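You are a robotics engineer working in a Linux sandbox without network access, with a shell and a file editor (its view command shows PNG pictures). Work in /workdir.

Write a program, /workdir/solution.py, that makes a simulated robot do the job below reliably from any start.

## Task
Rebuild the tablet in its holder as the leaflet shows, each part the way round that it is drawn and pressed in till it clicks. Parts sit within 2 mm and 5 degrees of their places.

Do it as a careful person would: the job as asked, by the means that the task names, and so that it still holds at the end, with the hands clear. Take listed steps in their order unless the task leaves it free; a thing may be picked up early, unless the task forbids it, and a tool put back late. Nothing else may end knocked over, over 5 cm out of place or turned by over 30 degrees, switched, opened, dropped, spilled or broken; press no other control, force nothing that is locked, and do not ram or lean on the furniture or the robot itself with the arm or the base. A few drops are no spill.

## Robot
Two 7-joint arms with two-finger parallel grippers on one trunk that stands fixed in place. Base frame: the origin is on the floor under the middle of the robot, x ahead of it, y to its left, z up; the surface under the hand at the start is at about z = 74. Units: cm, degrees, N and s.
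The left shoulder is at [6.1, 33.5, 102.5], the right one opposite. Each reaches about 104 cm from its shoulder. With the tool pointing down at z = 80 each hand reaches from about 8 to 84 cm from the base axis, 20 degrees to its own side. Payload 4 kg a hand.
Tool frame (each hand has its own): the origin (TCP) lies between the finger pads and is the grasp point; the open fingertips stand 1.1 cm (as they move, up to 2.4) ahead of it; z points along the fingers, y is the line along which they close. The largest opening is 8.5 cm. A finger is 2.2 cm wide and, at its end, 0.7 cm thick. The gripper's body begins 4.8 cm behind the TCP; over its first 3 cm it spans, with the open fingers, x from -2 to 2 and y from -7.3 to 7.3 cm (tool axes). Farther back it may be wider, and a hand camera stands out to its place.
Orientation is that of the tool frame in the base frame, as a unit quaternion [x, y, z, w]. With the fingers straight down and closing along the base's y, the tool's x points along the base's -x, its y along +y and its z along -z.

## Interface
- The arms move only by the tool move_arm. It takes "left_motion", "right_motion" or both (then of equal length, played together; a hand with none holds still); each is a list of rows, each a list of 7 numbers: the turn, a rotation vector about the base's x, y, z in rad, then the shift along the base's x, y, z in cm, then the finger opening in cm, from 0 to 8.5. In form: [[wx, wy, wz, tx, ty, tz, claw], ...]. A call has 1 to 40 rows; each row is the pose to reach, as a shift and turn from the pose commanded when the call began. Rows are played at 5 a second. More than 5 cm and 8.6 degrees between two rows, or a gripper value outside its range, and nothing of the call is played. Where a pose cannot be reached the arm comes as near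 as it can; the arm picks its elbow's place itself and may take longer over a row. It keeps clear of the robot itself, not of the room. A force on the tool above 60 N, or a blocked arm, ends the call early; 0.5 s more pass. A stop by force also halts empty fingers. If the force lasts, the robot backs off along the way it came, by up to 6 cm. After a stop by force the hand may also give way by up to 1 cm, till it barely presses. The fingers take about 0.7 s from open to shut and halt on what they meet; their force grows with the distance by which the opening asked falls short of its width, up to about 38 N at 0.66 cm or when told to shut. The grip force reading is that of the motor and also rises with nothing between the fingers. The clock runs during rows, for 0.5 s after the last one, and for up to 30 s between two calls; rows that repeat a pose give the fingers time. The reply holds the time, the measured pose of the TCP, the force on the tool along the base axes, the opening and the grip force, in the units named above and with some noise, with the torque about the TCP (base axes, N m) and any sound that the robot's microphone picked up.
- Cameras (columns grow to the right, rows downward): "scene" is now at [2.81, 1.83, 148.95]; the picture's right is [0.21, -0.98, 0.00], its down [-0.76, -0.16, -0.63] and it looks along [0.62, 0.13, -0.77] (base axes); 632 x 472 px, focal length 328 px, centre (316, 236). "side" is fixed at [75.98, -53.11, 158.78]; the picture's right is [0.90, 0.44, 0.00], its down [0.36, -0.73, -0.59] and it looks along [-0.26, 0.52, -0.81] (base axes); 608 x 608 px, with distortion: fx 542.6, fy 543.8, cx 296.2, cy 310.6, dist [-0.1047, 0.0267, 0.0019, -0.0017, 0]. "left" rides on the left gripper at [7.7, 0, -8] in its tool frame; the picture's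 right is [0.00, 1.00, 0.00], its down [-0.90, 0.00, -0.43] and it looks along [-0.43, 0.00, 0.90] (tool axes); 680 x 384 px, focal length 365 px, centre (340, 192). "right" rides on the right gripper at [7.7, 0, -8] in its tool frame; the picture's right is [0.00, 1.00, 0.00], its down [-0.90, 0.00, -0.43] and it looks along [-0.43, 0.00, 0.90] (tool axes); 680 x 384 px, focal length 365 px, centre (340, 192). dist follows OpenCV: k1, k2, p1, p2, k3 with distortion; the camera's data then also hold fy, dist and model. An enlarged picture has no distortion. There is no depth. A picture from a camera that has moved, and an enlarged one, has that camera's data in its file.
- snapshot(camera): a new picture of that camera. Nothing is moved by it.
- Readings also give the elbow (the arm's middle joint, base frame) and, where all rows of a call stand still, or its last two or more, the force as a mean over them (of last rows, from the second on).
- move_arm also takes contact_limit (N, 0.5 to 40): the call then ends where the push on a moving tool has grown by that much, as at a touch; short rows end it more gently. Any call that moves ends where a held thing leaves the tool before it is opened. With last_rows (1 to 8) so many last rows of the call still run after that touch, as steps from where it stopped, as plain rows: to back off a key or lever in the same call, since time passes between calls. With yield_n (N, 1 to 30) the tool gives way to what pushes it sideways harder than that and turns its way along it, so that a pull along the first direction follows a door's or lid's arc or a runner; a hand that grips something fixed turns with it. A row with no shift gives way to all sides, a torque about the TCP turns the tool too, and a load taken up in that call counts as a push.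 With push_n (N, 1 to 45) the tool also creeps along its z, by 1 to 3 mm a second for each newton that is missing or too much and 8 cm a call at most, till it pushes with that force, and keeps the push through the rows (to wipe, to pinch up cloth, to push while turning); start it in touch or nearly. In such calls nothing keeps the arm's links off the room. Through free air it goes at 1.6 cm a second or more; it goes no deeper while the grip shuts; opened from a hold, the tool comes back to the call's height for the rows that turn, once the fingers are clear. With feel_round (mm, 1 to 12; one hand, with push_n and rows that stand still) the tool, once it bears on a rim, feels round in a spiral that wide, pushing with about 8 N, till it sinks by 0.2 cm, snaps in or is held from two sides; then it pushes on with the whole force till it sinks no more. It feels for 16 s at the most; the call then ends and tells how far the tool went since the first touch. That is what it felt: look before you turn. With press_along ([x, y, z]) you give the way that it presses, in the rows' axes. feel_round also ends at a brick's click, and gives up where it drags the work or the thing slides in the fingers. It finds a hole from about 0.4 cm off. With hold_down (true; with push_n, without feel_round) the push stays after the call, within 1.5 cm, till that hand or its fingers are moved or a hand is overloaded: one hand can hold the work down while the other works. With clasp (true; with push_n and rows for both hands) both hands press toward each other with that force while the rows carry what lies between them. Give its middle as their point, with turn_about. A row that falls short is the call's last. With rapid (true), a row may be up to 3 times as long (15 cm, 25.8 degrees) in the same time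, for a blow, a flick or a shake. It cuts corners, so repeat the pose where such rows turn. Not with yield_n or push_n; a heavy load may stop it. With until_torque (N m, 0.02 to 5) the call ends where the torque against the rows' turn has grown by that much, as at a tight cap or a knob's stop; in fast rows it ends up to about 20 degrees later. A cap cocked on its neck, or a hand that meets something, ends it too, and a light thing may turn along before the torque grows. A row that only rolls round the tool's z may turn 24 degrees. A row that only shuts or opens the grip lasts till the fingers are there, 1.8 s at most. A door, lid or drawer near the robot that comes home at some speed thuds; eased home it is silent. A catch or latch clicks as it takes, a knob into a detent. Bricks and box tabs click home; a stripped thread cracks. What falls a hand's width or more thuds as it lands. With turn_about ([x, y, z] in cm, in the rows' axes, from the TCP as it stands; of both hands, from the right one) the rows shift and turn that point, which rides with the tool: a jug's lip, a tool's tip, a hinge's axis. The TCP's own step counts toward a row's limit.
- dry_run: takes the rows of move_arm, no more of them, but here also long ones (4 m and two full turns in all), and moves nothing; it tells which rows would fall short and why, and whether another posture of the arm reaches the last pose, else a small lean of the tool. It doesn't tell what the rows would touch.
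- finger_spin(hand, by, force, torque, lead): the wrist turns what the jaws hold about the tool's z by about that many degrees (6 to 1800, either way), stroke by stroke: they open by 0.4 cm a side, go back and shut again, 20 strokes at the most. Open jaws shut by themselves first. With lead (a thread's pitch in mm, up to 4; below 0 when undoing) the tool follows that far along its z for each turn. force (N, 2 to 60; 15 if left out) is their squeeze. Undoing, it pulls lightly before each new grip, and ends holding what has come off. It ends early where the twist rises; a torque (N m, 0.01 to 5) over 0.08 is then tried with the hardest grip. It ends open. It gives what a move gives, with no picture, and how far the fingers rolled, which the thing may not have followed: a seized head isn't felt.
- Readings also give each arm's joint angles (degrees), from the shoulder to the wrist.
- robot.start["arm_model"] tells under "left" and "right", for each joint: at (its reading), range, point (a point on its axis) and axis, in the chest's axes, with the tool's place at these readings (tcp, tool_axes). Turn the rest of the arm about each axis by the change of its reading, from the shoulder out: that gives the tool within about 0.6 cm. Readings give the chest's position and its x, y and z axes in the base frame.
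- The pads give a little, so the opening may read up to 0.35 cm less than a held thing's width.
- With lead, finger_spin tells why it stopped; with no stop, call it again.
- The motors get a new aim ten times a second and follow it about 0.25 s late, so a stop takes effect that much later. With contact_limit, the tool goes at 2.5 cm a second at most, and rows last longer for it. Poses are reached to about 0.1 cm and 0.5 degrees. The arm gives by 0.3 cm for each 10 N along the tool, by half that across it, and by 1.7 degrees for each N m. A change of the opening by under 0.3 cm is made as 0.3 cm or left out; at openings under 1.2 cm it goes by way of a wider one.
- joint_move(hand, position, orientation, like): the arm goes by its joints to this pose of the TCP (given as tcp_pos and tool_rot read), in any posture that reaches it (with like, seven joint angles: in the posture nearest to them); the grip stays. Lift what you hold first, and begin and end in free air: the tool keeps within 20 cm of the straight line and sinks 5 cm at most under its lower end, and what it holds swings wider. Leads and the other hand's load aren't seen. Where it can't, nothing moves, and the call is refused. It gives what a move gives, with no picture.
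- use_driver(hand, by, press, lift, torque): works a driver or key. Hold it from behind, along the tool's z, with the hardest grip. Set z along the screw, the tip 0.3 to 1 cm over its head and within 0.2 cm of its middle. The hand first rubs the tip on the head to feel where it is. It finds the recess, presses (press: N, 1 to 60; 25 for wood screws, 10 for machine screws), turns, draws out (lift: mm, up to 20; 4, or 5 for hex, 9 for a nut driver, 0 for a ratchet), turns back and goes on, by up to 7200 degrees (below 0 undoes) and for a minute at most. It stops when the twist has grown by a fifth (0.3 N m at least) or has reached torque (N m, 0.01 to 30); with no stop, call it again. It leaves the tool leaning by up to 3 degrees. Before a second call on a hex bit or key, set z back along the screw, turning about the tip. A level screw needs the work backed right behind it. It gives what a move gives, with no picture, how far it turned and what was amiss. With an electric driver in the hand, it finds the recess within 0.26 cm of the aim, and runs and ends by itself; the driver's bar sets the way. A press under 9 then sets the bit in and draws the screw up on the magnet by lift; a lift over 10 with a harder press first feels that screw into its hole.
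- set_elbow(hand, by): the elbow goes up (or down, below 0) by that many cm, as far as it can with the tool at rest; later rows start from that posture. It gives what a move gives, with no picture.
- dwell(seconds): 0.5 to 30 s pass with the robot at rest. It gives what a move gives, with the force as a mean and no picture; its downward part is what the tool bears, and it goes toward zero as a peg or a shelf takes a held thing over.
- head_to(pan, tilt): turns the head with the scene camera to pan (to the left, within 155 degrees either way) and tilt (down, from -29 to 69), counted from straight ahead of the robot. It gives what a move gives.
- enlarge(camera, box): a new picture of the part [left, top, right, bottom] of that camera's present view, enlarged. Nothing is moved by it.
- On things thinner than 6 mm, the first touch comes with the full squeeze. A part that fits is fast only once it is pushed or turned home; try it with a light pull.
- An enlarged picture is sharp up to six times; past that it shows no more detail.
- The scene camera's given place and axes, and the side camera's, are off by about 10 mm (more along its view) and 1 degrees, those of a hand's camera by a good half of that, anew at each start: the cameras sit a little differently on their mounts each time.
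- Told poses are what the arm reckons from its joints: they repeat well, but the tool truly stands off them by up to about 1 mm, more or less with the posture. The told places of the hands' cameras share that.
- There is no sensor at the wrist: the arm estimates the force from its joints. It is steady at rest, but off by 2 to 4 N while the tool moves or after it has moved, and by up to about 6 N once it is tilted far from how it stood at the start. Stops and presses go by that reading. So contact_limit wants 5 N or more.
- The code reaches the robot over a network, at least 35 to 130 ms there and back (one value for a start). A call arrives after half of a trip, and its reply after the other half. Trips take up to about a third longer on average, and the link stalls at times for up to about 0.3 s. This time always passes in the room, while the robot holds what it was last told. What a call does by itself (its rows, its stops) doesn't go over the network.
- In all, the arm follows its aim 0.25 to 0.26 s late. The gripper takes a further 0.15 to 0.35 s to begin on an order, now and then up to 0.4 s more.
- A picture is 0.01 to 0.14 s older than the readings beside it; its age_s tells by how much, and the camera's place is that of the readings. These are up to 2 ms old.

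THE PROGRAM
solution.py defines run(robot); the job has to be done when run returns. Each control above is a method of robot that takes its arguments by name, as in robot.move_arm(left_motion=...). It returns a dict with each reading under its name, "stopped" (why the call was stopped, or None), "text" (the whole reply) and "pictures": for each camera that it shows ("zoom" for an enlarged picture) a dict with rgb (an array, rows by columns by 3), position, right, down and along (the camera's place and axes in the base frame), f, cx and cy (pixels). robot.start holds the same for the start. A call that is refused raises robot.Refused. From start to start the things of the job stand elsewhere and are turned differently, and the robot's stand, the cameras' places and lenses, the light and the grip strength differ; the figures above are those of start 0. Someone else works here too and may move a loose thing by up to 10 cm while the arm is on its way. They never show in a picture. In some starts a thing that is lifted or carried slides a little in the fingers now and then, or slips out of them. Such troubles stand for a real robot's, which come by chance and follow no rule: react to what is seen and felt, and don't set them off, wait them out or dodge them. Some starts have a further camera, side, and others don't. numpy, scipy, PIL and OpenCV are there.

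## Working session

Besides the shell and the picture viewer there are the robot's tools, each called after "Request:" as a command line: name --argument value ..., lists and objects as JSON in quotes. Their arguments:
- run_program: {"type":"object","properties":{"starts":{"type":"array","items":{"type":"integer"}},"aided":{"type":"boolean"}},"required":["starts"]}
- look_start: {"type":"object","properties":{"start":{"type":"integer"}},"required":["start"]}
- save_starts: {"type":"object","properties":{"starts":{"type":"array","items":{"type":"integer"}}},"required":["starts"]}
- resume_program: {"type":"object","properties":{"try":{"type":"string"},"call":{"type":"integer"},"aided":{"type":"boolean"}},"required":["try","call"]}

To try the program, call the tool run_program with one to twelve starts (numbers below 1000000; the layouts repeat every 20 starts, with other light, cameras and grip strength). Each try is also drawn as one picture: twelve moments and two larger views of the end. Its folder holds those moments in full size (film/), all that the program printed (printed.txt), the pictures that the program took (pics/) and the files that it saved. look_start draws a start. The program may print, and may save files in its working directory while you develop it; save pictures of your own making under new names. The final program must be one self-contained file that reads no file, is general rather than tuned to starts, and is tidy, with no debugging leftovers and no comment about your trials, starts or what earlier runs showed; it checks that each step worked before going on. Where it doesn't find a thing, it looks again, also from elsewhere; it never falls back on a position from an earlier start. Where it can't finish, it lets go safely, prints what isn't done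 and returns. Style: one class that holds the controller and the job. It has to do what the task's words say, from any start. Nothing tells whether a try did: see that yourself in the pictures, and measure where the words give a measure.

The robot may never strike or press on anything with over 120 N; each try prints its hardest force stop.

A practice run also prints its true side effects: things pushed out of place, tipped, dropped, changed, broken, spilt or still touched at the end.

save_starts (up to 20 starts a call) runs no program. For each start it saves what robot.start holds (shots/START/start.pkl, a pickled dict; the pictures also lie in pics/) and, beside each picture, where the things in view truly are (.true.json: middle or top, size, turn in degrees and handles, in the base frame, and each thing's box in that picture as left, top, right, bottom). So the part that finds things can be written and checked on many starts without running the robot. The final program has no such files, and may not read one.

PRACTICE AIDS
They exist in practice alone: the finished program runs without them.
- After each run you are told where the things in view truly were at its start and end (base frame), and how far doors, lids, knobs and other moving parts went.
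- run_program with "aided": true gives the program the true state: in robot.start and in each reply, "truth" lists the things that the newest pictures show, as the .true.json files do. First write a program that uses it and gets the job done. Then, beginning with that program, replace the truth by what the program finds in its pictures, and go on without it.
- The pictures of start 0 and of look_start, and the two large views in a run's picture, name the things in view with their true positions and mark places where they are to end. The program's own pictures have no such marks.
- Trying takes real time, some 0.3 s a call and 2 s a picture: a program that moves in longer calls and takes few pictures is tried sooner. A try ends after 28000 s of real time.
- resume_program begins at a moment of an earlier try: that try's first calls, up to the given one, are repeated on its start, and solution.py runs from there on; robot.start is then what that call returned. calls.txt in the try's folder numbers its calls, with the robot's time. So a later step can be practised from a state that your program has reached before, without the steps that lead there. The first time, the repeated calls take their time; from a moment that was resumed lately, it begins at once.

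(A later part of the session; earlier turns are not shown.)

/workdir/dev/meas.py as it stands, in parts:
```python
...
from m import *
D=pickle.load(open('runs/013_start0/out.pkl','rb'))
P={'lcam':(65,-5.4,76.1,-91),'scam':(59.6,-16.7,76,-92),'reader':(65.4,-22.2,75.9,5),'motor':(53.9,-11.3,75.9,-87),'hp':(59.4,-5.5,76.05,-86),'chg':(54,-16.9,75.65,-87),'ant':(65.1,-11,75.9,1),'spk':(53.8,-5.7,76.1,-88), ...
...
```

View /workdir/dev/a.png

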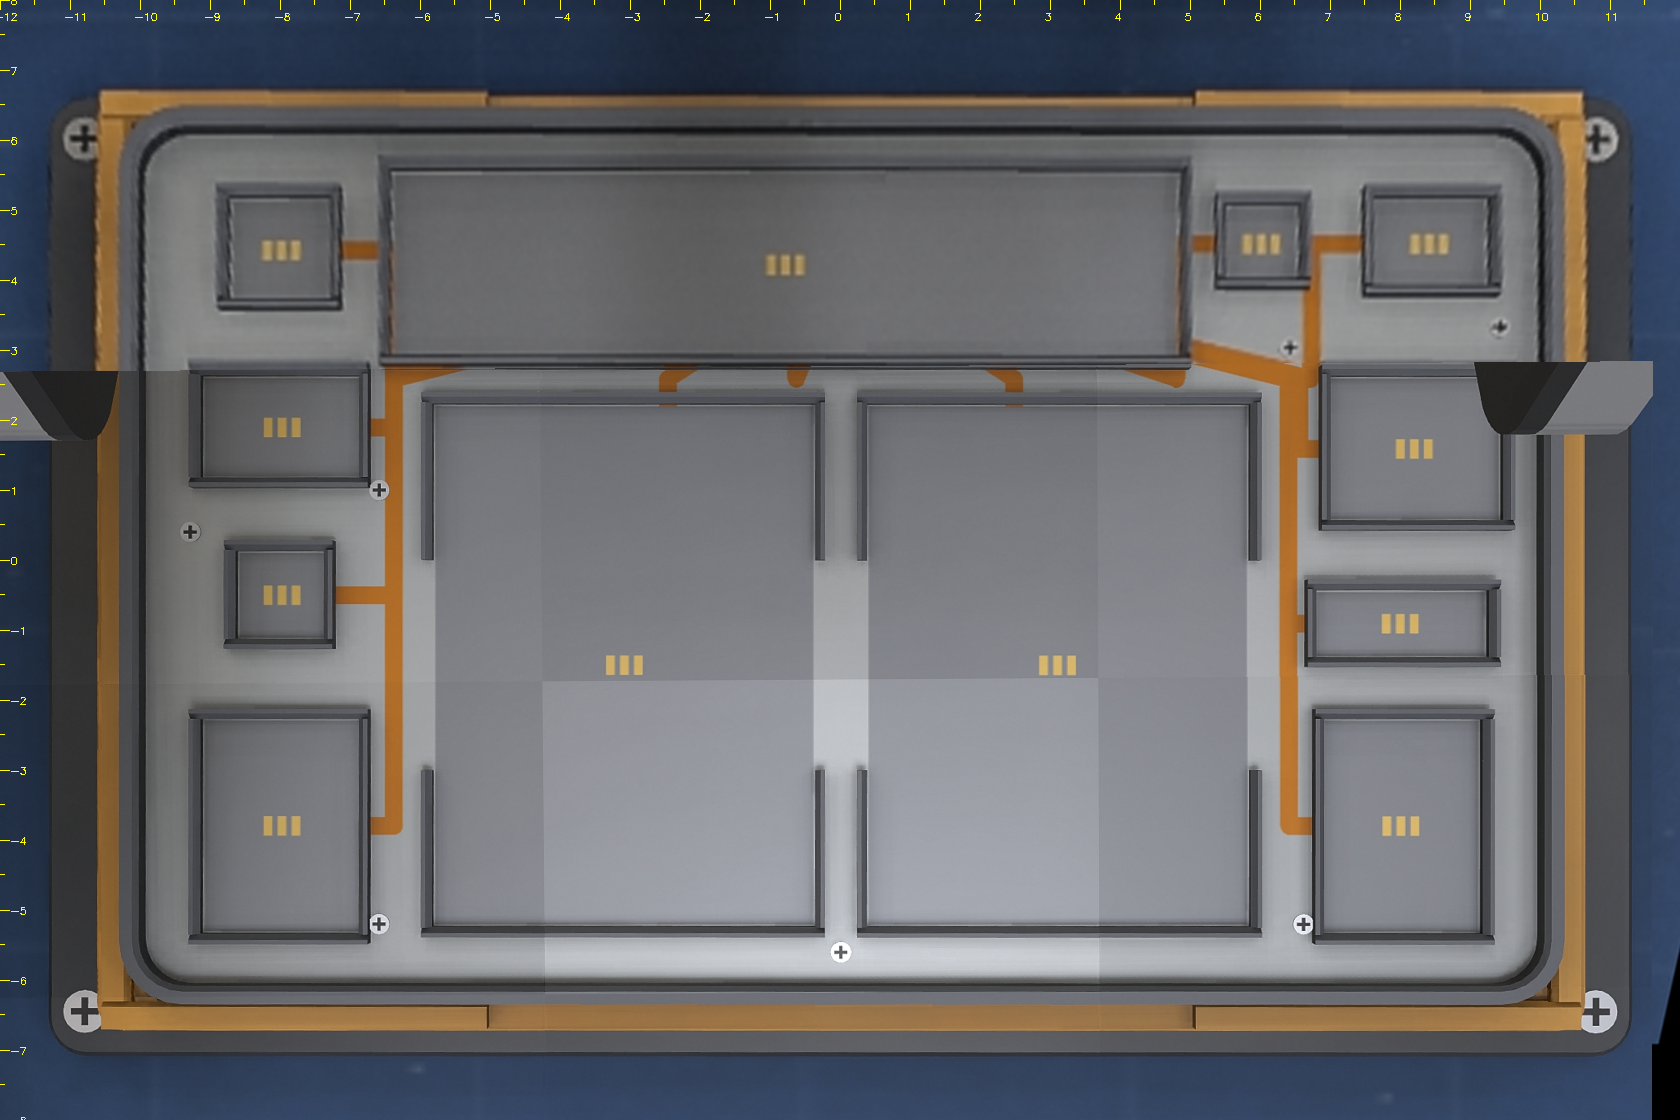

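View /workdir/dev/b.png

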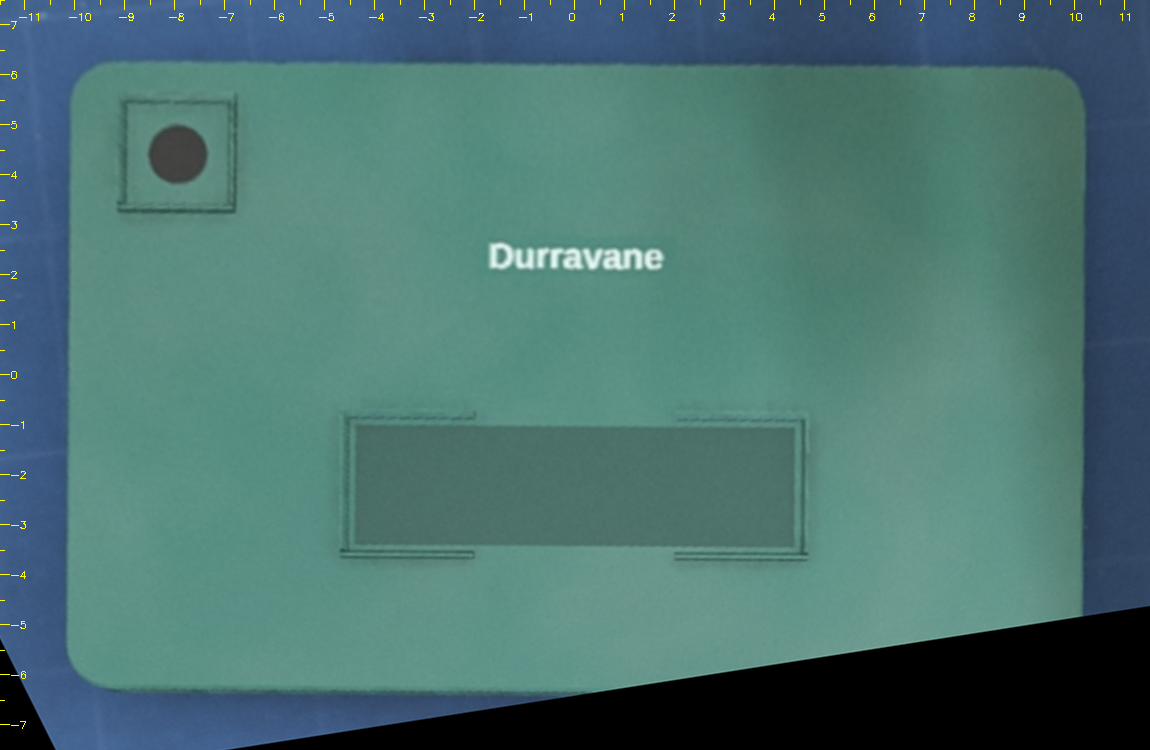

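```bash
cd /workdir
mkdir -p src && cat > src/a_models.py <<'E'
"""Rebuilds a tablet in its holder with two arms that are guided by their hand cameras.

Lengths are in cm, angles in degrees and poses are 4x4 matrices. A thing's own frame has
u to the right and v up as the leaflet draws it, and its origin under its middle.
"""
import itertools
from types import SimpleNamespace as Record

import cv2
import numpy as np
from scipy.optimize import least_squares
from scipy.spatial.transform import Rotation


# ---------------------------------------------------------------- poses

def shift(x=0.0, y=0.0, z=0.0):
    pose = np.eye(4)
    pose[:3, 3] = x, y, z
    return pose


def turn(x=0.0, y=0.0, z=0.0):
    pose = np.eye(4)
    pose[:3, :3] = Rotation.from_rotvec([x, y, z], degrees=True).as_matrix()
    return pose


def from_vector(vector):
    return shift(*vector[:3]) @ turn(*vector[3:])


def to_vector(pose):
    return np.r_[pose[:3, 3], Rotation.from_matrix(pose[:3, :3]).as_rotvec(degrees=True)]


def carry_points(pose, points):
    return np.asarray(points, float) @ pose[:3, :3].T + pose[:3, 3]


def yaw_of(pose):
    return np.degrees(np.arctan2(pose[1, 0], pose[0, 0]))


def tilt_of(pose):
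    return np.degrees(np.arccos(np.clip(pose[2, 2], -1, 1)))


def levelled(pose, height=None):
    return shift(*pose[:2, 3], pose[2, 3] if height is None else height) @ turn(z=yaw_of(pose))


inverse, norm = np.linalg.inv, np.linalg.norm


# ---------------------------------------------------------------- what the things look like

SILVER, GREY, DARK, BLACK = (195, 197, 200), (130, 131, 136), (65, 65, 68), (25, 25, 28)
GOLD, ORANGE, RED, CREAM = (215, 175, 75), (205, 125, 45), (195, 55, 50), (225, 220, 205)
BLUE, NAVY, GREEN, TEAL = (55, 88, 170), (40, 48, 85), (50, 122, 75), (65, 135, 115)


def box(u, v, width, depth, top, colour, corner=0.0, foot=None):
    """A rounded rectangle at the height `top`; with `foot` it has sides that reach down to there."""
    return Record(middle=np.array([u, v]), half=np.array([width, depth]) / 2, top=top,
                  colour=colour, corner=corner, foot=foot)


def disc(u, v, radius, top, colour, foot=None):
    return box(u, v, 2 * radius, 2 * radius, top, colour, radius, foot)


def shield_shapes(width):
    holes = [disc(u * (width / 2 - 0.4), v, 0.06, 0.4, DARK) for u in (-1, 1) for v in (-0.6, 0.6)]
    return [box(0, 0, width, 2.0, 0.39, SILVER, 0.08, 0)] + holes


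def camera_shapes(width, body, top, colour):
    return [box(0, 0, width, width, body, colour, 0.1, 0), disc(0, 0, 0.42 * width, top, DARK),
            disc(0, 0, 0.26 * width, top, NAVY), disc(0, 0, 0.105 * width, top, BLACK)]


SHAPES = {
    "main board": [box(0, 0, 11.2, 2.6, 0.12, GREEN, 0.1),
                   box(-2.6, 0, 3.1, 1.7, 0.35, GOLD), box(-2.6, 0, 2.72, 1.3, 0.37, DARK),
                   box(1.4, 0, 1.9, 1.7, 0.35, GOLD), box(1.4, 0, 1.5, 1.3, 0.37, DARK),
                   box(4.25, 0, 0.8, 1.6, 0.38, CREAM)],
    "wide shield": shield_shapes(3.4),
    "small shield": shield_shapes(2.2),
    "large camera": camera_shapes(1.4, 0.48, 0.6, SILVER),
    "small camera": camera_shapes(1.0, 0.4, 0.5, GOLD),
    "vibration motor": [disc(0, 0, 0.58, 0.39, SILVER, 0), disc(0, 0, 0.42, 0.4, RED)],
    "card reader": [box(0, 0, 2.2, 1.4, 0.28, CREAM, 0.1, 0), box(0, 0, 2.0, 1.2, 0.39, SILVER)]
    + [box(u, v, 0.5, 0.14, 0.4, DARK) for u in (-0.5, 0.5) for v in (-0.26, 0.26)],
    "antenna": [box(0, 0, 2.4, 0.9, 0.39, ORANGE, 0.1, 0)]
    + [box(0.3 * k, 0, 0.13, 0.66, 0.4, GOLD) for k in range(-3, 4)],
    "charging board": [box(0, 0, 2.4, 2.0, 0.12, BLUE, 0.1), box(-0.6, 0, 0.7, 1.9, 0.45, DARK),
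                       box(0.73, 0, 0.86, 0.84, 0.42, SILVER, 0.1)],
    "headphone socket": [box(0, 0, 1.6, 1.2, 0.54, BLUE, 0.1, 0), box(0.52, 0, 0.48, 1.08, 0.55, SILVER)]
    + [box(u, 0, 0.16, 0.28, 0.55, GOLD) for u in (-0.6, -0.3, 0)],
    "loudspeaker": [box(0, 0, 2.2, 3.0, 0.59, DARK, 0.25, 0), box(0, 0, 1.8, 2.6, 0.6, GREY, 0.25)],
    "battery": [box(0, 0, 5.4, 7.4, 0.48, DARK, 0.1, 0), box(0, 3.22, 5.26, 0.82, 0.5, GOLD),
                box(0, -2.52, 3.0, 1.22, 0.5, SILVER)],
    "white plate": [box(0, 0, 9.0, 2.6, 0.39, CREAM, 0.3, 0)]
    + [box(0.4 * k, 0, 0.12, 1.8, 0.4, GREY) for k in range(-3, 4)],
    "camera window": [box(0, 0, 2.0, 2.0, 0.39, SILVER, 0.4, 0), disc(0, 0, 0.7, 0.4, BLACK)],
    "back cover": [box(0, 0, 20.36, 12.56, -0.05, TEAL, 0.9), disc(-8, 4.4, 0.6, 0, DARK),
                   box(0, -2.2, 8.8, 2.4, 0, (55, 105, 92))],
}
E
cat > src/b_vision.py <<'E'


# ---------------------------------------------------------------- pictures

def outline(shape, spacing):
    """Points along a shape's edge and their outward normals."""
    points, normals = [], []
    inner = shape.half - shape.corner
    for quarter, sign in enumerate(np.array([(1, 1), (-1, 1), (-1, -1), (1, -1)])):
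        axis = quarter % 2
        count = int(round(2 * inner[1 - axis] / spacing))
        normal = np.eye(2)[axis] * sign
        for k in range(count):
            along = inner[1 - axis] * ((2 * k + 1) / count - 1)
            points.append(normal * shape.half + np.eye(2)[1 - axis] * along)
            normals.append(normal)
        count = int(np.ceil(1.5 * shape.corner / spacing))
        for k in range(count):
            angle = np.pi / 2 * (quarter + (k + 0.5) / count)
            normals.append(np.array([np.cos(angle), np.sin(angle)]))
            points.append(inner * sign + shape.corner * normals[-1])
    return shape.middle + np.reshape(points, (-1, 2)), np.reshape(normals, (-1, 2))


def edges_of(shapes):
    """Rows of point, normal and whether the edge shows only from the side that it faces."""
    rows = []
    for shape in shapes:
        points, normals = outline(shape, 0.04 + 0.08 * np.sqrt(shape.half.sum()))
        for height, low in ((shape.top, 0), (shape.foot, 1)):
            if height is not None:
                rows += [[*p, height, *n, 0, low] for p, n in zip(points, normals)]
    return np.array(rows)


def project(view, points):
    local = (np.asarray(points, float) - view.pose[:3, 3]) @ view.pose[:3, :3]
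    return view.centre + view.f * local[..., :2] / np.maximum(local[..., 2:], 0.1)


def sample(image, pixels):
    pixels = (np.clip(pixels, -9, 9999) - 0.5).astype(np.float32)
    return cv2.remap(image, pixels[..., 0], pixels[..., 1], cv2.INTER_LINEAR)


def softened(view, place, size):
    """The picture, blurred by about `size` cm as seen at a place."""
    return cv2.GaussianBlur(view.rgb, (0, 0), max(0.5, size * view.f / norm(place - view.pose[:3, 3])))


def edge_profiles(view, edges, pose, reach):
    """For each edge point in sight: the contrast across it, and how the pose moves it."""
    rays = edges[:, :3] - carry_points(inverse(pose), view.pose[:3, 3])
    facing = -np.sum(rays * edges[:, 3:6], 1) / norm(rays, axis=1)
    clear = sample(view.clear, project(view, carry_points(pose, edges[:, :3]))[None])[0] > 0.99
    keep = clear & ((edges[:, 6] == 0) | (facing > 0.2))
    points, normals, rays = edges[keep, :3], edges[keep, 3:6], rays[keep]
    if not keep.any():
        return np.zeros((0, 41)), np.zeros((0, 6))
    lines = points[:, None] + normals[:, None] * (np.arange(-21, 22) * reach / 20)[:, None]
    image = softened(view, pose[:3, 3], max(0.015, reach / 16))
    colours = sample(image, project(view, carry_points(pose, lines)))
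    width = max(0.015, reach / 16, 0.8 * norm(rays, axis=1).mean() / view.f)
    contrast = norm(colours[:, 2:] - colours[:, :-2], axis=2) * width / (reach / 10)
    contrast /= colours.mean(axis=(1, 2))[:, None] + 30
    seen = normals - np.outer(np.sum(normals * rays, 1) / rays[:, 2], [0, 0, 1])
    return contrast, np.c_[seen, np.radians(np.cross(points, seen))]


def fit(views, edges, pose, reach, spread):
    """Moves a pose until the thing's edges lie on edges in the pictures.

    It looks `reach` cm far; `spread` says how uncertain the pose's six values are.
    Gives the pose and the share of the edge points in sight that were matched.
    """
    spread, start, share = np.maximum(spread, 1e-4), pose, 0.0
    reaches = [reach / 3 ** k for k in range(4) if reach / 3 ** k > 0.16] + [0.12, 0.08]
    for stage, span in enumerate(reaches):
        contrast, slopes = map(np.concatenate, zip(*[edge_profiles(v, edges, pose, span) for v in views]))
        if len(contrast) < 12:
            return start, 0.0
        offsets, rows = np.linspace(-span, span, 41), np.arange(len(contrast))
        strength, step = contrast / (contrast + 0.06), np.zeros(6)
        if stage == 0:
            angle = min(3 * spread[5], 0.7 * span / max(abs(slopes[:, 5]).max(), 1e-3))
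            grid = np.array(list(itertools.product(*[np.linspace(-s, s, n) for s, n in
                                                     ((0.8 * span, 21), (0.8 * span, 21), (angle, 11))])))
            index = np.rint(grid @ slopes[:, [0, 1, 5]].T * 20 / span).astype(int) + 21
            votes = np.pad(strength, ((0, 0), (1, 1)), mode="mean")[rows, np.clip(index, 0, 42)]
            step[[0, 1, 5]] = grid[votes.sum(1).argmax()]
        peaks = (contrast[:, 1:-1] >= contrast[:, :-2]) & (contrast[:, 1:-1] > contrast[:, 2:])
        moved = to_vector(inverse(start) @ pose)
        for width in np.array([0.4, 0.3, 0.25, 0.2]) * span:
            near = np.exp(-0.5 * ((offsets[1:-1] - (slopes @ step)[:, None]) / width) ** 2)
            best = (strength[:, 1:-1] * peaks * near).argmax(1) + 1
            before, peak, after = (contrast[rows, best + k] for k in (-1, 0, 1))
            between = np.clip((after - before) / (4 * peak - 2 * before - 2 * after + 1e-9), -1, 1)
            found = offsets[best] + between * span / 20
            miss = found - slopes @ step
            weight = strength[rows, best] / (1 + (miss / width) ** 2) ** 2 / (0.5 * span) ** 2
            step = np.linalg.solve(slopes.T * weight @ slopes + np.diag(spread ** -2.0),
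                                   slopes.T * weight @ found - moved / spread ** 2)
        pose = pose @ from_vector(step)
        share = np.mean((abs(found - slopes @ step) < 0.035) & (peak > 0.035))
    return pose, share


def features(image):
    """Edge directions regardless of sign, and colour regardless of brightness."""
    light = np.log(cv2.GaussianBlur(image, (0, 0), 0.6) + 25)
    gx, gy = (cv2.Sobel(light, cv2.CV_32F, *order, scale=1 / 8) for order in ((1, 0), (0, 1)))
    square = np.sum(gx * gx + gy * gy, 2)
    direction = np.dstack([np.sum(gx * gx - gy * gy, 2), np.sum(2 * gx * gy, 2)]) / (square + 0.01)[..., None]
    colour = np.dstack([light[..., 0] - light[..., 1], light[..., 2] - light[..., :2].mean(2)])
    return cv2.GaussianBlur(direction, (0, 0), 0.8), colour


def floor_grid(half, scale):
    u, v = (np.arange(-round(h * scale), round(h * scale) + 1) / scale for h in half)
    return np.dstack([*np.meshgrid(u, v), np.zeros((len(v), len(u)))])


def drawing(shapes, scale):
    """A thing's picture from above, and the mask of its footprint."""
    grid = floor_grid(shapes[0].half + 4 / scale, scale)[..., :2]
    image, covers = np.full((*grid.shape[:2], 3), GREY, np.float32), []
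    for shape in shapes:
        beyond = abs(grid - shape.middle) - shape.half + shape.corner
        covers.append((norm(np.maximum(beyond, 0), axis=2) + np.minimum(beyond.max(2), 0) - shape.corner) * scale)
        image += (np.clip(0.5 - covers[-1], 0, 1)[..., None] * (shape.colour - image)).astype(np.float32)
    return image, (covers[0] < 2).astype(np.float32), (covers[0] < -1).astype(np.float32)


def search(views, shapes, middle, radius, span=360):
    """The likeliest level poses of a thing within `radius` of `middle`, as (score, pose), best first."""
    size, top = norm(shapes[0].half), shapes[0].top
    scale = min(14.0, 26 / size ** 0.7)
    image, footprint, body = drawing(shapes, scale)
    direction, colour = features(image)
    direction, colour = direction * footprint[..., None], colour * body[..., None]
    grid = floor_grid([radius + size] * 2, scale) + [0, 0, top]
    images = [softened(view, middle, 0.35 / scale) for view in views]

    def match(picture, pattern):
        return cv2.matchTemplate(picture, np.ascontiguousarray(pattern), cv2.TM_CCORR)

    found = []
    for yaw in np.arange(0, min(span, 90), 10 if size < 2.5 else 5):
        frame = shift(*middle) @ turn(z=yaw)
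        above, clear = np.zeros(grid.shape, np.float32), np.zeros(grid.shape[:2], np.float32)
        for view, rgb in zip(views, images):
            pixels = project(view, carry_points(frame, grid))
            fresh = (sample(view.clear, pixels) > 0.99) & (clear == 0)
            above[fresh], clear[fresh] = sample(rgb, pixels)[fresh], 1
        seen_direction, seen_colour = features(above)
        seen_direction *= cv2.erode(clear, np.ones((7, 7)))[..., None]
        for quarter in range(max(1, span // 90)):
            lines, tint, wide, inner = (np.rot90(a, -quarter) for a in (direction, colour, footprint, body))
            energy = match(np.sum(seen_direction ** 2, 2), wide) + 0.1 * np.sum(lines ** 2)
            score = match(seen_direction, lines * (-1) ** quarter) / np.sqrt(energy * np.sum(lines ** 2))
            unlike = match(np.sum(seen_colour ** 2, 2), inner) - 2 * match(seen_colour, tint) + np.sum(tint ** 2)
            score -= 0.8 * np.sqrt(np.maximum(unlike, 0) / inner.sum()) / (1 + norm(tint) / np.sqrt(inner.sum()))
            for _ in range(4):
                _, value, _, spot = cv2.minMaxLoc(score)
                place = (np.array(spot) - (np.array(score.shape[::-1]) - 1) / 2) / scale
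                found.append((value, frame @ shift(*place) @ turn(z=90 * quarter)))
                cv2.circle(score, spot, int(shapes[0].half.min() * scale) + 1, -9, -1)
    best = []
    for value, pose in sorted(found, key=lambda entry: -entry[0]):
        if all(norm(pose[:2, 3] - other[:2, 3]) > shapes[0].half.min() for _, other in best):
            best.append((value, pose))
    return best[:6]
E
cat > dev/lib.py <<'E'
import pickle, json, glob, time, sys, os
src=''.join(open(f).read() for f in sorted(glob.glob('/workdir/src/[ab]_*.py')))
exec(compile(src,'src','exec'))
np.set_printoptions(precision=3,suppress=True,linewidth=200)
def mkview(p,c=np.zeros(6),hide=True):
    R=np.array([p['right'],p['down'],p['along']],float).T; u,_,vt=np.linalg.svd(R)
    T=np.eye(4); T[:3,:3]=u@vt; T[:3,3]=p['position']; T=T@from_vector(np.r_[c[:3],np.degrees(c[3:])])
    clear=np.zeros(p['rgb'].shape[:2],np.float32); clear[3:-3,3:-3]=1
    if hide and p['f']<370: clear[240:,:245]=0; clear[240:,435:]=0
    return Record(rgb=p['rgb'].astype(np.float32),pose=T,f=p['f'],centre=np.array([p['cx'],p['cy']]),clear=clear)
def overlay(view,edges,pose,k=1,col=(255,0,255),im=None):
    if im is None: im=cv2.resize(np.clip(view.rgb,0,255).astype(np.uint8),None,fx=k,fy=k,interpolation=cv2.INTER_CUBIC)
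    rays=edges[:,:3]-carry_points(inverse(pose),view.pose[:3,3]); facing=-np.sum(rays*edges[:,3:6],1)/norm(rays,axis=1)
    for p in project(view,carry_points(pose,edges[(edges[:,6]==0)|(facing>0.2),:3])):
        cv2.circle(im,(int((p[0]*k-.5)*16),int((p[1]*k-.5)*16)),12,col,-1,cv2.LINE_AA,4)
    return im
def tile(ims,cols,f='/workdir/dev/a.png'):
    ims=list(ims)
    while len(ims)%cols: ims.append(ims[0]*0)
    cv2.imwrite(f,np.vstack([np.hstack(ims[i:i+cols]) for i in range(0,len(ims),cols)])[...,::-1])
cL=np.load('/workdir/dev/cam0_left.npy'); cR=np.load('/workdir/dev/cam0_right.npy')
E
cat > dev/t1.py <<'E'
exec(open('/workdir/dev/lib.py').read())
D=pickle.load(open('runs/013_start0/out.pkl','rb'))
P={'lcam':('large camera',65,-5.4,-91),'scam':('small camera',59.6,-16.7,-92),'reader':('card reader',65.4,-22.2,5),'motor':('vibration motor',53.9,-11.3,-87),'hp':('headphone socket',59.4,-5.5,-86),'chg':('charging board',54,-16.9,-87),'ant':('antenna',65.1,-11,1),'spk':('loudspeaker',53.8,-5.7,-88),'wsh':('wide shield',65.2,-16.6,2),'ssh':('small shield',59.8,-22.3,-92),'win':('camera window',59.5,-11.1,-91),'board':('main board',59,38.5,-80),'bat':('battery',51.3,32.3,-79),'plate':('white plate',42.6,35.7,-80)}
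ims=[]
for k,(n,x,y,yaw) in P.items():
    c=cL if y>20 else cR; V=[mkview(D[k+s],c) for s in('_top','_obl')]; E=edges_of(SHAPES[n]); T=shift(x+.2,y-.15,75.5)@turn(z=yaw+4)
    t=time.time(); out=[fit([v],E,T,0.6,[.5,.5,0,0,0,6]) for v in V]; t=time.time()-t
    both=fit(V,E,out[0][0],0.2,[.5,.5,.3,0,0,6])
    print('%-17s'%n,len(E),'%.2fs'%t,[(to_vector(o[0])[[0,1,2,5]].round(2).tolist(),round(float(o[1]),2)) for o in out+[both]])
    ims.append(overlay(V[1],E,both[0])[::-1,::-1][20:364,110:570])
tile(ims,4)
E
python3 dev/t1.py
```

```text
large camera      152 0.07s [([64.99, -5.36, 75.5, -87.78], 0.94), ([64.93, -5.35, 75.5, -89.23], 0.95), ([65.0, -5.35, 75.43, -88.98], 0.97)]
small camera      124 0.04s [([59.67, -16.67, 75.5, -88.14], 0.95), ([59.61, -16.62, 75.5, -88.08], 0.96), ([59.66, -16.63, 75.45, -89.54], 0.92)]
card reader       212 0.05s [([65.44, -22.11, 75.5, 4.72], 1.0), ([65.39, -22.08, 75.5, 4.63], 0.98), ([65.45, -22.1, 75.44, 4.62], 0.99)]
vibration motor   80 0.03s [([53.94, -11.23, 75.5, -83.0], 1.0), ([53.93, -11.23, 75.5, -83.0], 0.9), ([53.94, -11.23, 75.49, -83.0], 0.96)]
headphone socket  148 0.04s [([59.39, -5.5, 75.5, -85.74], 0.97), ([59.34, -5.48, 75.5, -85.6], 0.96), ([59.39, -5.49, 75.45, -85.9], 0.96)]
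charging board    124 0.04s [([54.09, -16.82, 75.5, -86.42], 0.99), ([54.0, -16.8, 75.5, -86.54], 0.96), ([54.08, -16.8, 75.41, -86.67], 0.98)]
antenna           208 0.04s [([65.16, -10.95, 75.5, 1.04], 1.0), ([65.06, -10.93, 75.5, 1.24], 0.98), ([65.16, -10.95, 75.55, 0.91], 0.88)]
loudspeaker       178 0.04s [([53.77, -5.64, 75.5, -87.55], 1.0), ([53.68, -5.64, 75.5, -87.49], 0.91), ([53.76, -5.64, 75.43, -87.56], 1.0)]
wide shield       160 0.04s [([65.29, -16.54, 75.5, 2.31], 0.92), ([65.21, -16.5, 75.5, 2.28], 0.96), ([65.3, -16.52, 75.41, 2.02], 0.87)]
small shield      140 0.04s [([59.83, -22.26, 75.5, -91.38], 0.98), ([59.77, -22.21, 75.5, -91.27], 0.95), ([59.83, -22.24, 75.43, -91.61], 0.86)]
camera window     128 0.03s [([59.53, -11.08, 75.5, -87.87], 0.86), ([59.44, -11.07, 75.5, -88.79], 0.83), ([59.53, -11.08, 75.41, -88.65], 0.89)]
main board        352 0.07s [([59.1, 38.44, 75.5, -80.38], 1.0), ([59.03, 38.44, 75.5, -80.64], 0.93), ([59.1, 38.44, 75.45, -80.46], 0.96)]
battery           334 0.05s [([51.4, 32.29, 75.5, -78.87], 0.97), ([51.35, 32.31, 75.5, -78.84], 0.92), ([51.4, 32.31, 75.44, -78.91], 0.96)]
white plate       420 0.06s [([42.34, 35.66, 75.5, -79.59], 1.0), ([42.32, 35.62, 75.5, -79.6], 0.97), ([42.34, 35.64, 75.5, -79.64], 0.99)]
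```

View /workdir/dev/a.png

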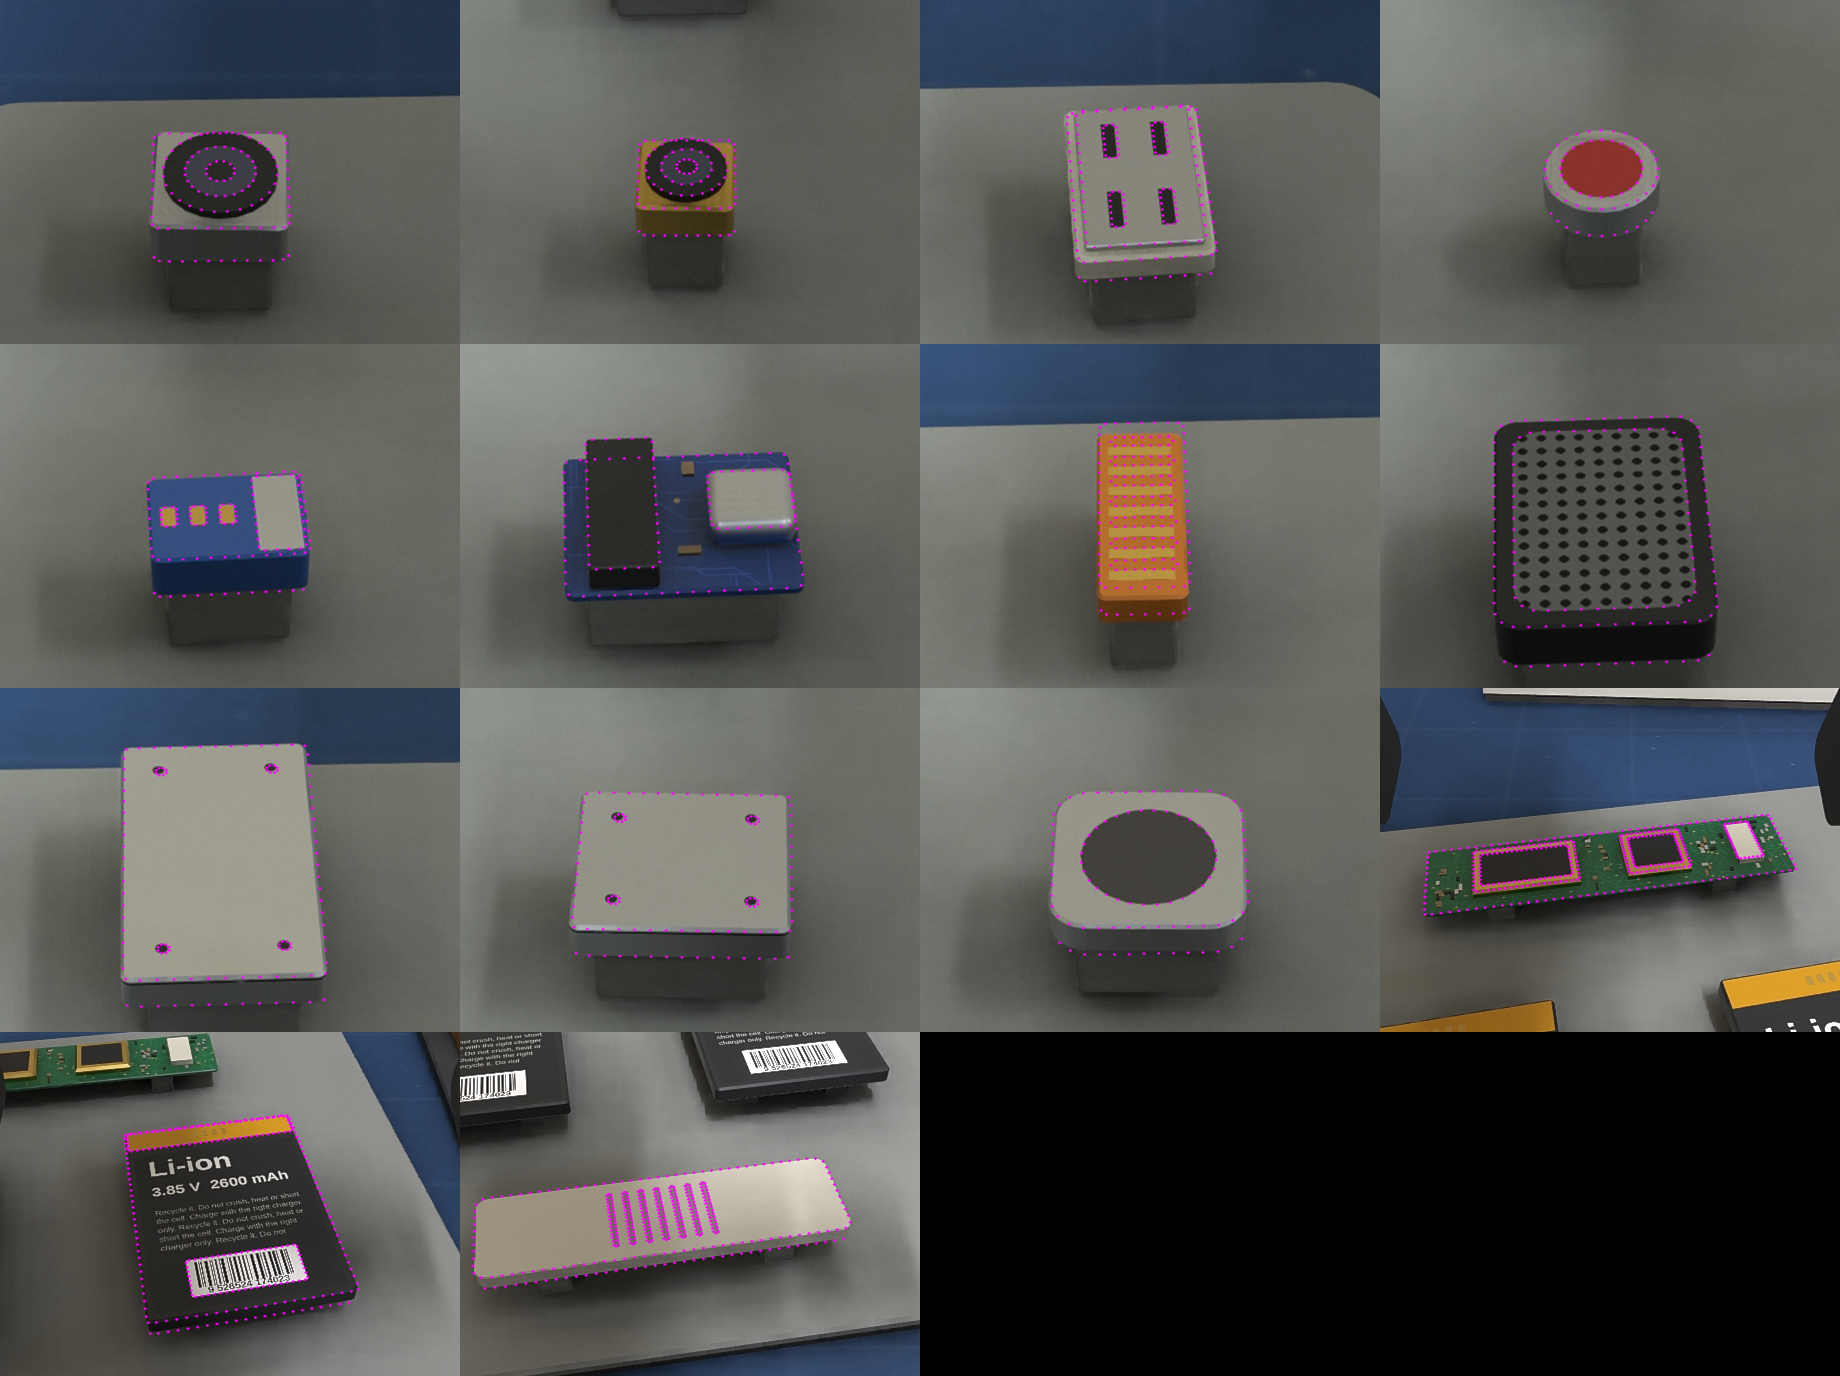

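```bash
cd /workdir && python3 - <<'E'
s=open('src/b_vision.py').read()
a=s.index('def edges_of'); b=s.index('def project')
s=s[:a]+'''def outside(shape, points):
    """How far points lie outside a shape."""
    beyond = abs(points - shape.middle) - shape.half + shape.corner
    return norm(np.maximum(beyond, 0), axis=-1) + np.minimum(beyond.max(-1), 0) - shape.corner


def edges_of(shapes):
    """Rows of point, normal, whether the edge is a side's foot, and the step in colour across it."""
    rows = []
    for index, shape in enumerate(shapes):
        under = [other for other in shapes[:index] if outside(other, shape.middle) < 0]
        step = np.log(np.add(under[-1].colour, 25) / np.add(shape.colour, 25)) if under else np.zeros(3)
        points, normals = outline(shape, 0.04 + 0.08 * np.sqrt(shape.half.sum()))
        for height, low in ((shape.top, 0), (shape.foot, 1)):
            if height is not None:
                rows += [[*p, height, *n, 0, low, *step] for p, n in zip(points, normals)]
    return np.array(rows)


'''+s[b:]
s=s.replace('''    image = softened(view, pose[:3, 3], max(0.015, reach / 16))
    colours = sample(image, project(view, carry_points(pose, lines)))
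    width = max(0.015, reach / 16, 0.8 * norm(rays, axis=1).mean() / view.f)
    contrast = norm(colours[:, 2:] - colours[:, :-2], axis=2) * width / (reach / 10)
    contrast /= colours.mean(axis=(1, 2))[:, None] + 30
''','''    blur = max(0.02, reach / 16)
    colours = sample(softened(view, pose[:3, 3], blur), project(view, carry_points(pose, lines)))
    steps = (colours[:, 2:] - colours[:, :-2]) / (colours.mean(axis=1, keepdims=True) + 25)
    contrast = norm(steps, axis=2) * max(blur, 0.8 * norm(rays, axis=1).mean() / view.f) / (reach / 10)
    contrast[np.sum(steps * edges[keep, None, 7:], 2) < 0] *= 0.2
''')
s=s.replace('''[0.12, 0.08]''','''[0.13, 0.1]''')
s=s.replace('''        for width in np.array([0.4, 0.3, 0.25, 0.2]) * span:
            near = np.exp(-0.5 * ((offsets[1:-1] - (slopes @ step)[:, None]) / width) ** 2)
            best = (strength[:, 1:-1] * peaks * near).argmax(1) + 1''','''        for width in np.array([0.4, 0.35, 0.3, 0.25, 0.25]) * span:
            near = np.exp(-0.5 * ((offsets[1:-1] - (slopes @ step)[:, None]) / (1.2 * width)) ** 2)
            best = (contrast[:, 1:-1] * peaks * near).argmax(1) + 1''')
s=s.replace('''        beyond = abs(grid - shape.middle) - shape.half + shape.corner
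        covers.append((norm(np.maximum(beyond, 0), axis=2) + np.minimum(beyond.max(2), 0) - shape.corner) * scale)
''','''        covers.append(outside(shape, grid) * scale)
''')
open('src/b_vision.py','w').write(s)
E
cat >> dev/t1.py <<'E'
if len(sys.argv)>1:
  for k,(n,x,y,yaw) in P.items():
    c=cL if y>20 else cR; V=[mkview(D[k+s],c) for s in('_top','_obl')]+([mkview(D['board_%s%d'%(a,j)],c) for a in 'zo' for j in range(3)] if k=='board' else [])
    E=edges_of(SHAPES[n]); T=shift(x,y,75.43)@turn(z=yaw); T=fit(V[:1],E,T,0.6,[.5,.5,0,0,0,6])[0]; T=fit(V,E,T,0.1,[.5,.5,.3,0,0,6])[0]
    print(n,to_vector(T)[:3]); i=0
    for j,sh in enumerate(SHAPES[n]):
        m=len(edges_of([sh])); e=E[i:i+m]; i+=m
        if j>3: break
        for low in (0,1):
            ee=e[e[:,6]==low]
            if not len(ee): continue
            A=[];b=[]
            for v in V:
                con,sl=edge_profiles(v,ee,T,0.07)
                if not len(con): continue
                A.append(np.c_[sl[:,:3],abs(sl[:,0])**2*2*.5,abs(sl[:,1])**2*2*.5]); b.append((con.argmax(1)-20)*0.07/20)
            A=np.vstack(A); b=np.concatenate(b)
            if low: print('     foot dz',np.median(b/A[:,2]).round(3)); continue
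            r=least_squares(lambda x:np.r_[A@x-b,x*.05],np.zeros(5),loss='cauchy',f_scale=.01).x
            print('   ',j,'mid',sh.middle+r[:2],'size',2*(sh.half+r[3:]),'top %.3f'%(sh.top+r[2]))
E
python3 dev/t1.py 1
```

```text
large camera      152 0.12s [([64.99, -5.36, 75.5, -88.04], 0.88), ([64.92, -5.35, 75.5, -90.26], 0.78), ([65.0, -5.35, 75.42, -90.13], 0.86)]
small camera      124 0.05s [([59.67, -16.67, 75.5, -87.48], 0.85), ([59.61, -16.62, 75.5, -89.42], 0.82), ([59.67, -16.64, 75.44, -89.2], 0.83)]
card reader       212 0.06s [([65.44, -22.12, 75.5, 4.68], 1.0), ([65.65, -22.06, 75.5, 4.6], 0.56), ([65.44, -22.1, 75.45, 4.57], 0.92)]
vibration motor   80 0.05s [([53.94, -11.23, 75.5, -83.0], 1.0), ([53.93, -11.23, 75.5, -83.0], 0.89), ([53.94, -11.23, 75.49, -83.0], 0.91)]
headphone socket  148 0.05s [([59.39, -5.5, 75.5, -85.68], 0.92), ([59.33, -5.48, 75.5, -85.44], 0.91), ([59.38, -5.49, 75.44, -85.96], 0.92)]
charging board    124 0.05s [([54.09, -16.82, 75.5, -86.56], 0.83), ([54.0, -16.8, 75.5, -86.51], 0.96), ([54.09, -16.8, 75.41, -86.52], 0.88)]
antenna           208 0.06s [([65.16, -10.95, 75.5, 1.03], 1.0), ([65.06, -10.93, 75.5, 1.21], 0.97), ([65.17, -10.94, 75.39, 1.15], 0.99)]
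loudspeaker       178 0.11s [([53.77, -5.64, 75.5, -87.59], 0.99), ([53.68, -5.64, 75.5, -87.56], 0.85), ([53.76, -5.64, 75.43, -87.56], 0.96)]
wide shield       160 0.05s [([65.29, -16.54, 75.5, 2.23], 0.95), ([65.21, -16.5, 75.5, 2.3], 0.94), ([65.3, -16.52, 75.41, 1.93], 0.84)]
small shield      140 0.04s [([59.83, -22.26, 75.5, -91.43], 0.97), ([59.77, -22.21, 75.5, -91.33], 0.95), ([59.83, -22.24, 75.43, -91.62], 0.86)]
camera window     128 0.04s [([59.53, -11.08, 75.5, -87.61], 0.75), ([59.44, -11.07, 75.5, -89.21], 0.83), ([59.53, -11.08, 75.41, -89.54], 0.91)]
main board        352 0.08s [([59.11, 38.44, 75.5, -80.4], 0.94), ([59.04, 38.44, 75.5, -80.75], 0.91), ([59.1, 38.44, 75.44, -80.51], 0.93)]
battery           334 0.06s [([51.4, 32.29, 75.5, -78.86], 0.98), ([51.35, 32.31, 75.5, -78.88], 0.91), ([51.4, 32.3, 75.44, -78.87], 0.96)]
white plate       420 0.10s [([42.34, 35.66, 75.5, -79.6], 1.0), ([42.33, 35.62, 75.5, -79.65], 0.97), ([42.34, 35.64, 75.49, -79.61], 0.99)]
large camera [65.001 -5.347 75.421]
    0 mid [ 0.001 -0.022] size [1.355 1.41 ] top 0.496
     foot dz 0.004
    1 mid [ 0.001 -0.003] size [1.179 1.188] top 0.597
    2 mid [0.002 0.002] size [0.728 0.738] top 0.612
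    3 mid [-0.001  0.003] size [0.293 0.298] top 0.611
small camera [ 59.663 -16.641  75.445]
    0 mid [0.026 0.011] size [0.935 0.959] top 0.366
     foot dz 0.022
    1 mid [0.005 0.01 ] size [0.887 0.847] top 0.465
    2 mid [-0.014 -0.013] size [0.534 0.517] top 0.521
    3 mid [-0.014  0.005] size [0.209 0.217] top 0.502
card reader [ 65.444 -22.101  75.448]
    0 mid [-0.003 -0.001] size [2.214 1.383] top 0.285
     foot dz 0.031
    1 mid [-0.003  0.001] size [2.041 1.212] top 0.346
    2 mid [-0.5   -0.271] size [0.506 0.14 ] top 0.399
    3 mid [-0.5    0.249] size [0.502 0.138] top 0.396
vibration motor [ 53.939 -11.227  75.488]
    0 mid [0.001 0.001] size [1.15  1.154] top 0.394
     foot dz -0.031
    1 mid [-0.001 -0.003] size [0.838 0.839] top 0.411
headphone socket [59.385 -5.489 75.444]
    0 mid [-0.026 -0.01 ] size [1.56  1.186] top 0.516
     foot dz 0.037
    1 mid [0.522 0.007] size [0.456 1.08 ] top 0.546
    2 mid [-0.601  0.005] size [0.156 0.272] top 0.554
    3 mid [-0.3    0.005] size [0.157 0.274] top 0.548
charging board [ 54.086 -16.803  75.414]
    0 mid [-0.001 -0.014] size [2.401 1.995] top 0.134
    1 mid [-0.599 -0.025] size [0.696 1.908] top 0.467
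    2 mid [0.718 0.029] size [0.836 0.839] top 0.405
antenna [ 65.175 -10.939  75.39 ]
    0 mid [-0.005 -0.002] size [2.423 0.902] top 0.365
     foot dz 0.03
    1 mid [-0.904  0.006] size [0.129 0.662] top 0.396
    2 mid [-0.602  0.004] size [0.129 0.667] top 0.399
    3 mid [-0.301 -0.001] size [0.13  0.662] top 0.401
loudspeaker [53.76  -5.642 75.427]
    0 mid [0.001 0.005] size [2.218 3.019] top 0.565
     foot dz 0.043
    1 mid [0.001 0.004] size [1.809 2.617] top 0.608
wide shield [ 65.299 -16.523  75.41 ]
    0 mid [-0. -0.] size [3.357 1.994] top 0.413
     foot dz -0.008
    1 mid [-1.306 -0.592] size [0.12  0.107] top 0.418
    2 mid [-1.304  0.598] size [0.104 0.147] top 0.415
    3 mid [ 1.306 -0.613] size [0.104 0.112] top 0.408
small shield [ 59.834 -22.237  75.432]
    0 mid [ 0.    -0.027] size [2.188 2.013] top 0.411
     foot dz 0.0
    1 mid [-0.688 -0.601] size [0.124 0.11 ] top 0.404
    2 mid [-0.689  0.6  ] size [0.128 0.103] top 0.395
    3 mid [ 0.701 -0.596] size [0.145 0.112] top 0.414
camera window [ 59.531 -11.076  75.409]
    0 mid [0.004 0.021] size [1.968 2.016] top 0.358
     foot dz 0.045
    1 mid [ 0.001 -0.005] size [1.392 1.393] top 0.418
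main board [59.094 38.443 75.452]
    0 mid [-0.01  -0.008] size [11.182  2.589] top 0.114
    1 mid [-2.61   0.001] size [3.028 1.63 ] top 0.399
    2 mid [-2.609  0.001] size [2.701 1.307] top 0.411
    3 mid [1.388 0.01 ] size [1.832 1.628] top 0.401
battery [51.4   32.304 75.442]
    0 mid [-0.005 -0.021] size [5.388 7.337] top 0.450
     foot dz 0.092
    1 mid [-0.002  3.222] size [5.234 0.822] top 0.514
    2 mid [ 0.004 -2.53 ] size [3.016 1.216] top 0.522
white plate [42.338 35.637 75.489]
    0 mid [0.002 0.002] size [8.984 2.601] top 0.369
     foot dz 0.038
    1 mid [-1.183  0.012] size [0.127 1.782] top 0.672
    2 mid [-0.793 -0.11 ] size [0.126 2.026] top 0.642
    3 mid [-0.4   -0.102] size [0.127 1.995] top 0.628
```

```bash
cd /workdir && cat > dev/t2.py <<'E'
exec(open('/workdir/dev/lib.py').read())
D=pickle.load(open('runs/013_start0/out.pkl','rb'))
ims=[]
for k,(n,x,y,yaw) in {'win':('camera window',59.5,-11.1,-91),'lcam':('large camera',65,-5.4,-91)}.items():
    v=mkview(D[k+'_top'],cR); E=edges_of(SHAPES[n]); T=shift(x+.2,y-.15,75.5)@turn(z=yaw+4)
    T,s=fit([v],E,T,0.6,[.5,.5,0,0,0,6]); print(to_vector(T),s)
    ims.append(overlay(v,E,T,3)[250:900,700:1350])
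    con,sl=edge_profiles(v,E,T,0.1); print((con[:14,8:33]*100).round().astype(int))
tile(ims,2)
E
python3 dev/t2.py
```

```text
[ 59.529 -11.082  75.5    -0.     -0.    -87.606] 0.75
[[46 41 38 32 22 17  9  5  1  2  2  2  2  2  2  1  1  1  1  1  1  0  1  1  1]
 [37 42 44 41 39 34 28 21 13 10  5  2  0  2  2  3  3  3  3  3  3  3  2  2  2]
 [29 34 39 45 47 46 43 38 34 27 19 14  7  3  1  4  6  8  8  8  8  7  6  5  4]
 [17 23 31 35 42 45 48 47 44 39 35 28 23 15  9  4  1  4  8 10 10 12 11 10  9]
 [ 8 14 17 25 31 37 44 45 46 46 42 38 33 27 22 14 10  4  2  5  9 10 12 13 12]
 [ 3  5  9 14 18 25 29 35 42 41 43 42 38 36 29 24 19 13  9  3  1  5  9 11 12]
 [ 1  2  3  5  9 13 18 25 30 35 39 41 43 41 37 34 28 24 18 11  7  1  3  7 10]
 [ 0  0  1  2  3  5  9 11 17 23 27 32 35 37 39 37 35 32 27 24 17 12  6  0  3]
 [ 1  2  5  6 11 16 21 29 32 37 42 42 42 41 37 34 28 22 19 14 11  7  3  1  3]
 [13 17 26 34 40 45 49 55 54 50 42 34 31 24 16 11  8  5  3  1  0  0  1  1  1]
 [41 48 52 53 53 51 43 39 32 23 20 14  9  7  5  3  2  1  1  0  0  0  0  0  0]
 [62 62 58 50 45 35 24 20 13  9  6  3  2  0  0  0  1  1  1  1  1  1  1  1  1]
 [ 0  0  1  2  5  7 13 18 25 34 41 47 51 51 52 47 40 36 26 20 14  8  6  3  2]
 [ 1  1  4  6 10 16 21 31 37 44 52 53 55 52 45 40 32 23 19 13  8  5  3  2  1]]
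[ 64.99   -5.355  75.5    -0.     -0.    -88.041] 0.8796296296296297
[[33 34 33 30 25 23 20 15 14 11  8  8  7  6  5  4  4  3  2  1  1  0  0  1  1]
 [27 30 33 33 31 31 28 23 21 19 16 14 14 14 15 14 15 14 12 11 10  7  6  4  1]
 [27 28 32 35 34 33 32 28 23 22 18 15 15 15 15 15 16 17 17 16 16 14 12 10  7]
 [18 19 25 29 29 30 30 29 25 24 21 18 17 16 15 15 16 17 17 18 18 17 15 14 11]
 [ 8 11 14 20 23 25 29 30 29 28 27 24 21 20 18 17 17 17 17 17 17 17 16 15 13]
 [ 4  7  7 13 17 19 23 26 27 27 27 25 22 22 19 16 16 15 15 15 15 16 16 16 16]
 [ 1  3  4  7 11 13 17 21 23 25 27 26 25 24 23 20 19 17 15 15 15 15 15 15 15]
 [ 1  2  3  3  7  9 11 16 19 22 25 27 26 26 24 22 19 19 16 14 14 13 13 13 13]
 [ 0  0  1  1  3  5  6 11 16 16 20 25 25 26 26 25 23 22 21 18 18 17 15 14 12]
 [10 15 19 22 23 25 30 31 32 33 30 28 25 21 16 11  8  6  4  3  2  1  1  1  0]
 [39 39 39 39 38 30 24 23 14  8  7  4  2  2  1  1  1  1  1  1  1  1  1  1  1]
 [ 0  0  1  1  2  4  4  9 13 13 20 25 24 24 25 23 16 11  7  1  4  6  8  8  7]
 [ 0  1  1  3  4  4  9 15 16 23 28 29 33 34 31 25 22 18 11  7  4  1  2  3  3]
 [ 2  2  4  7  8 15 22 22 30 36 38 40 39 37 30 28 23 13 10  7  3  2  1  1  1]]
```

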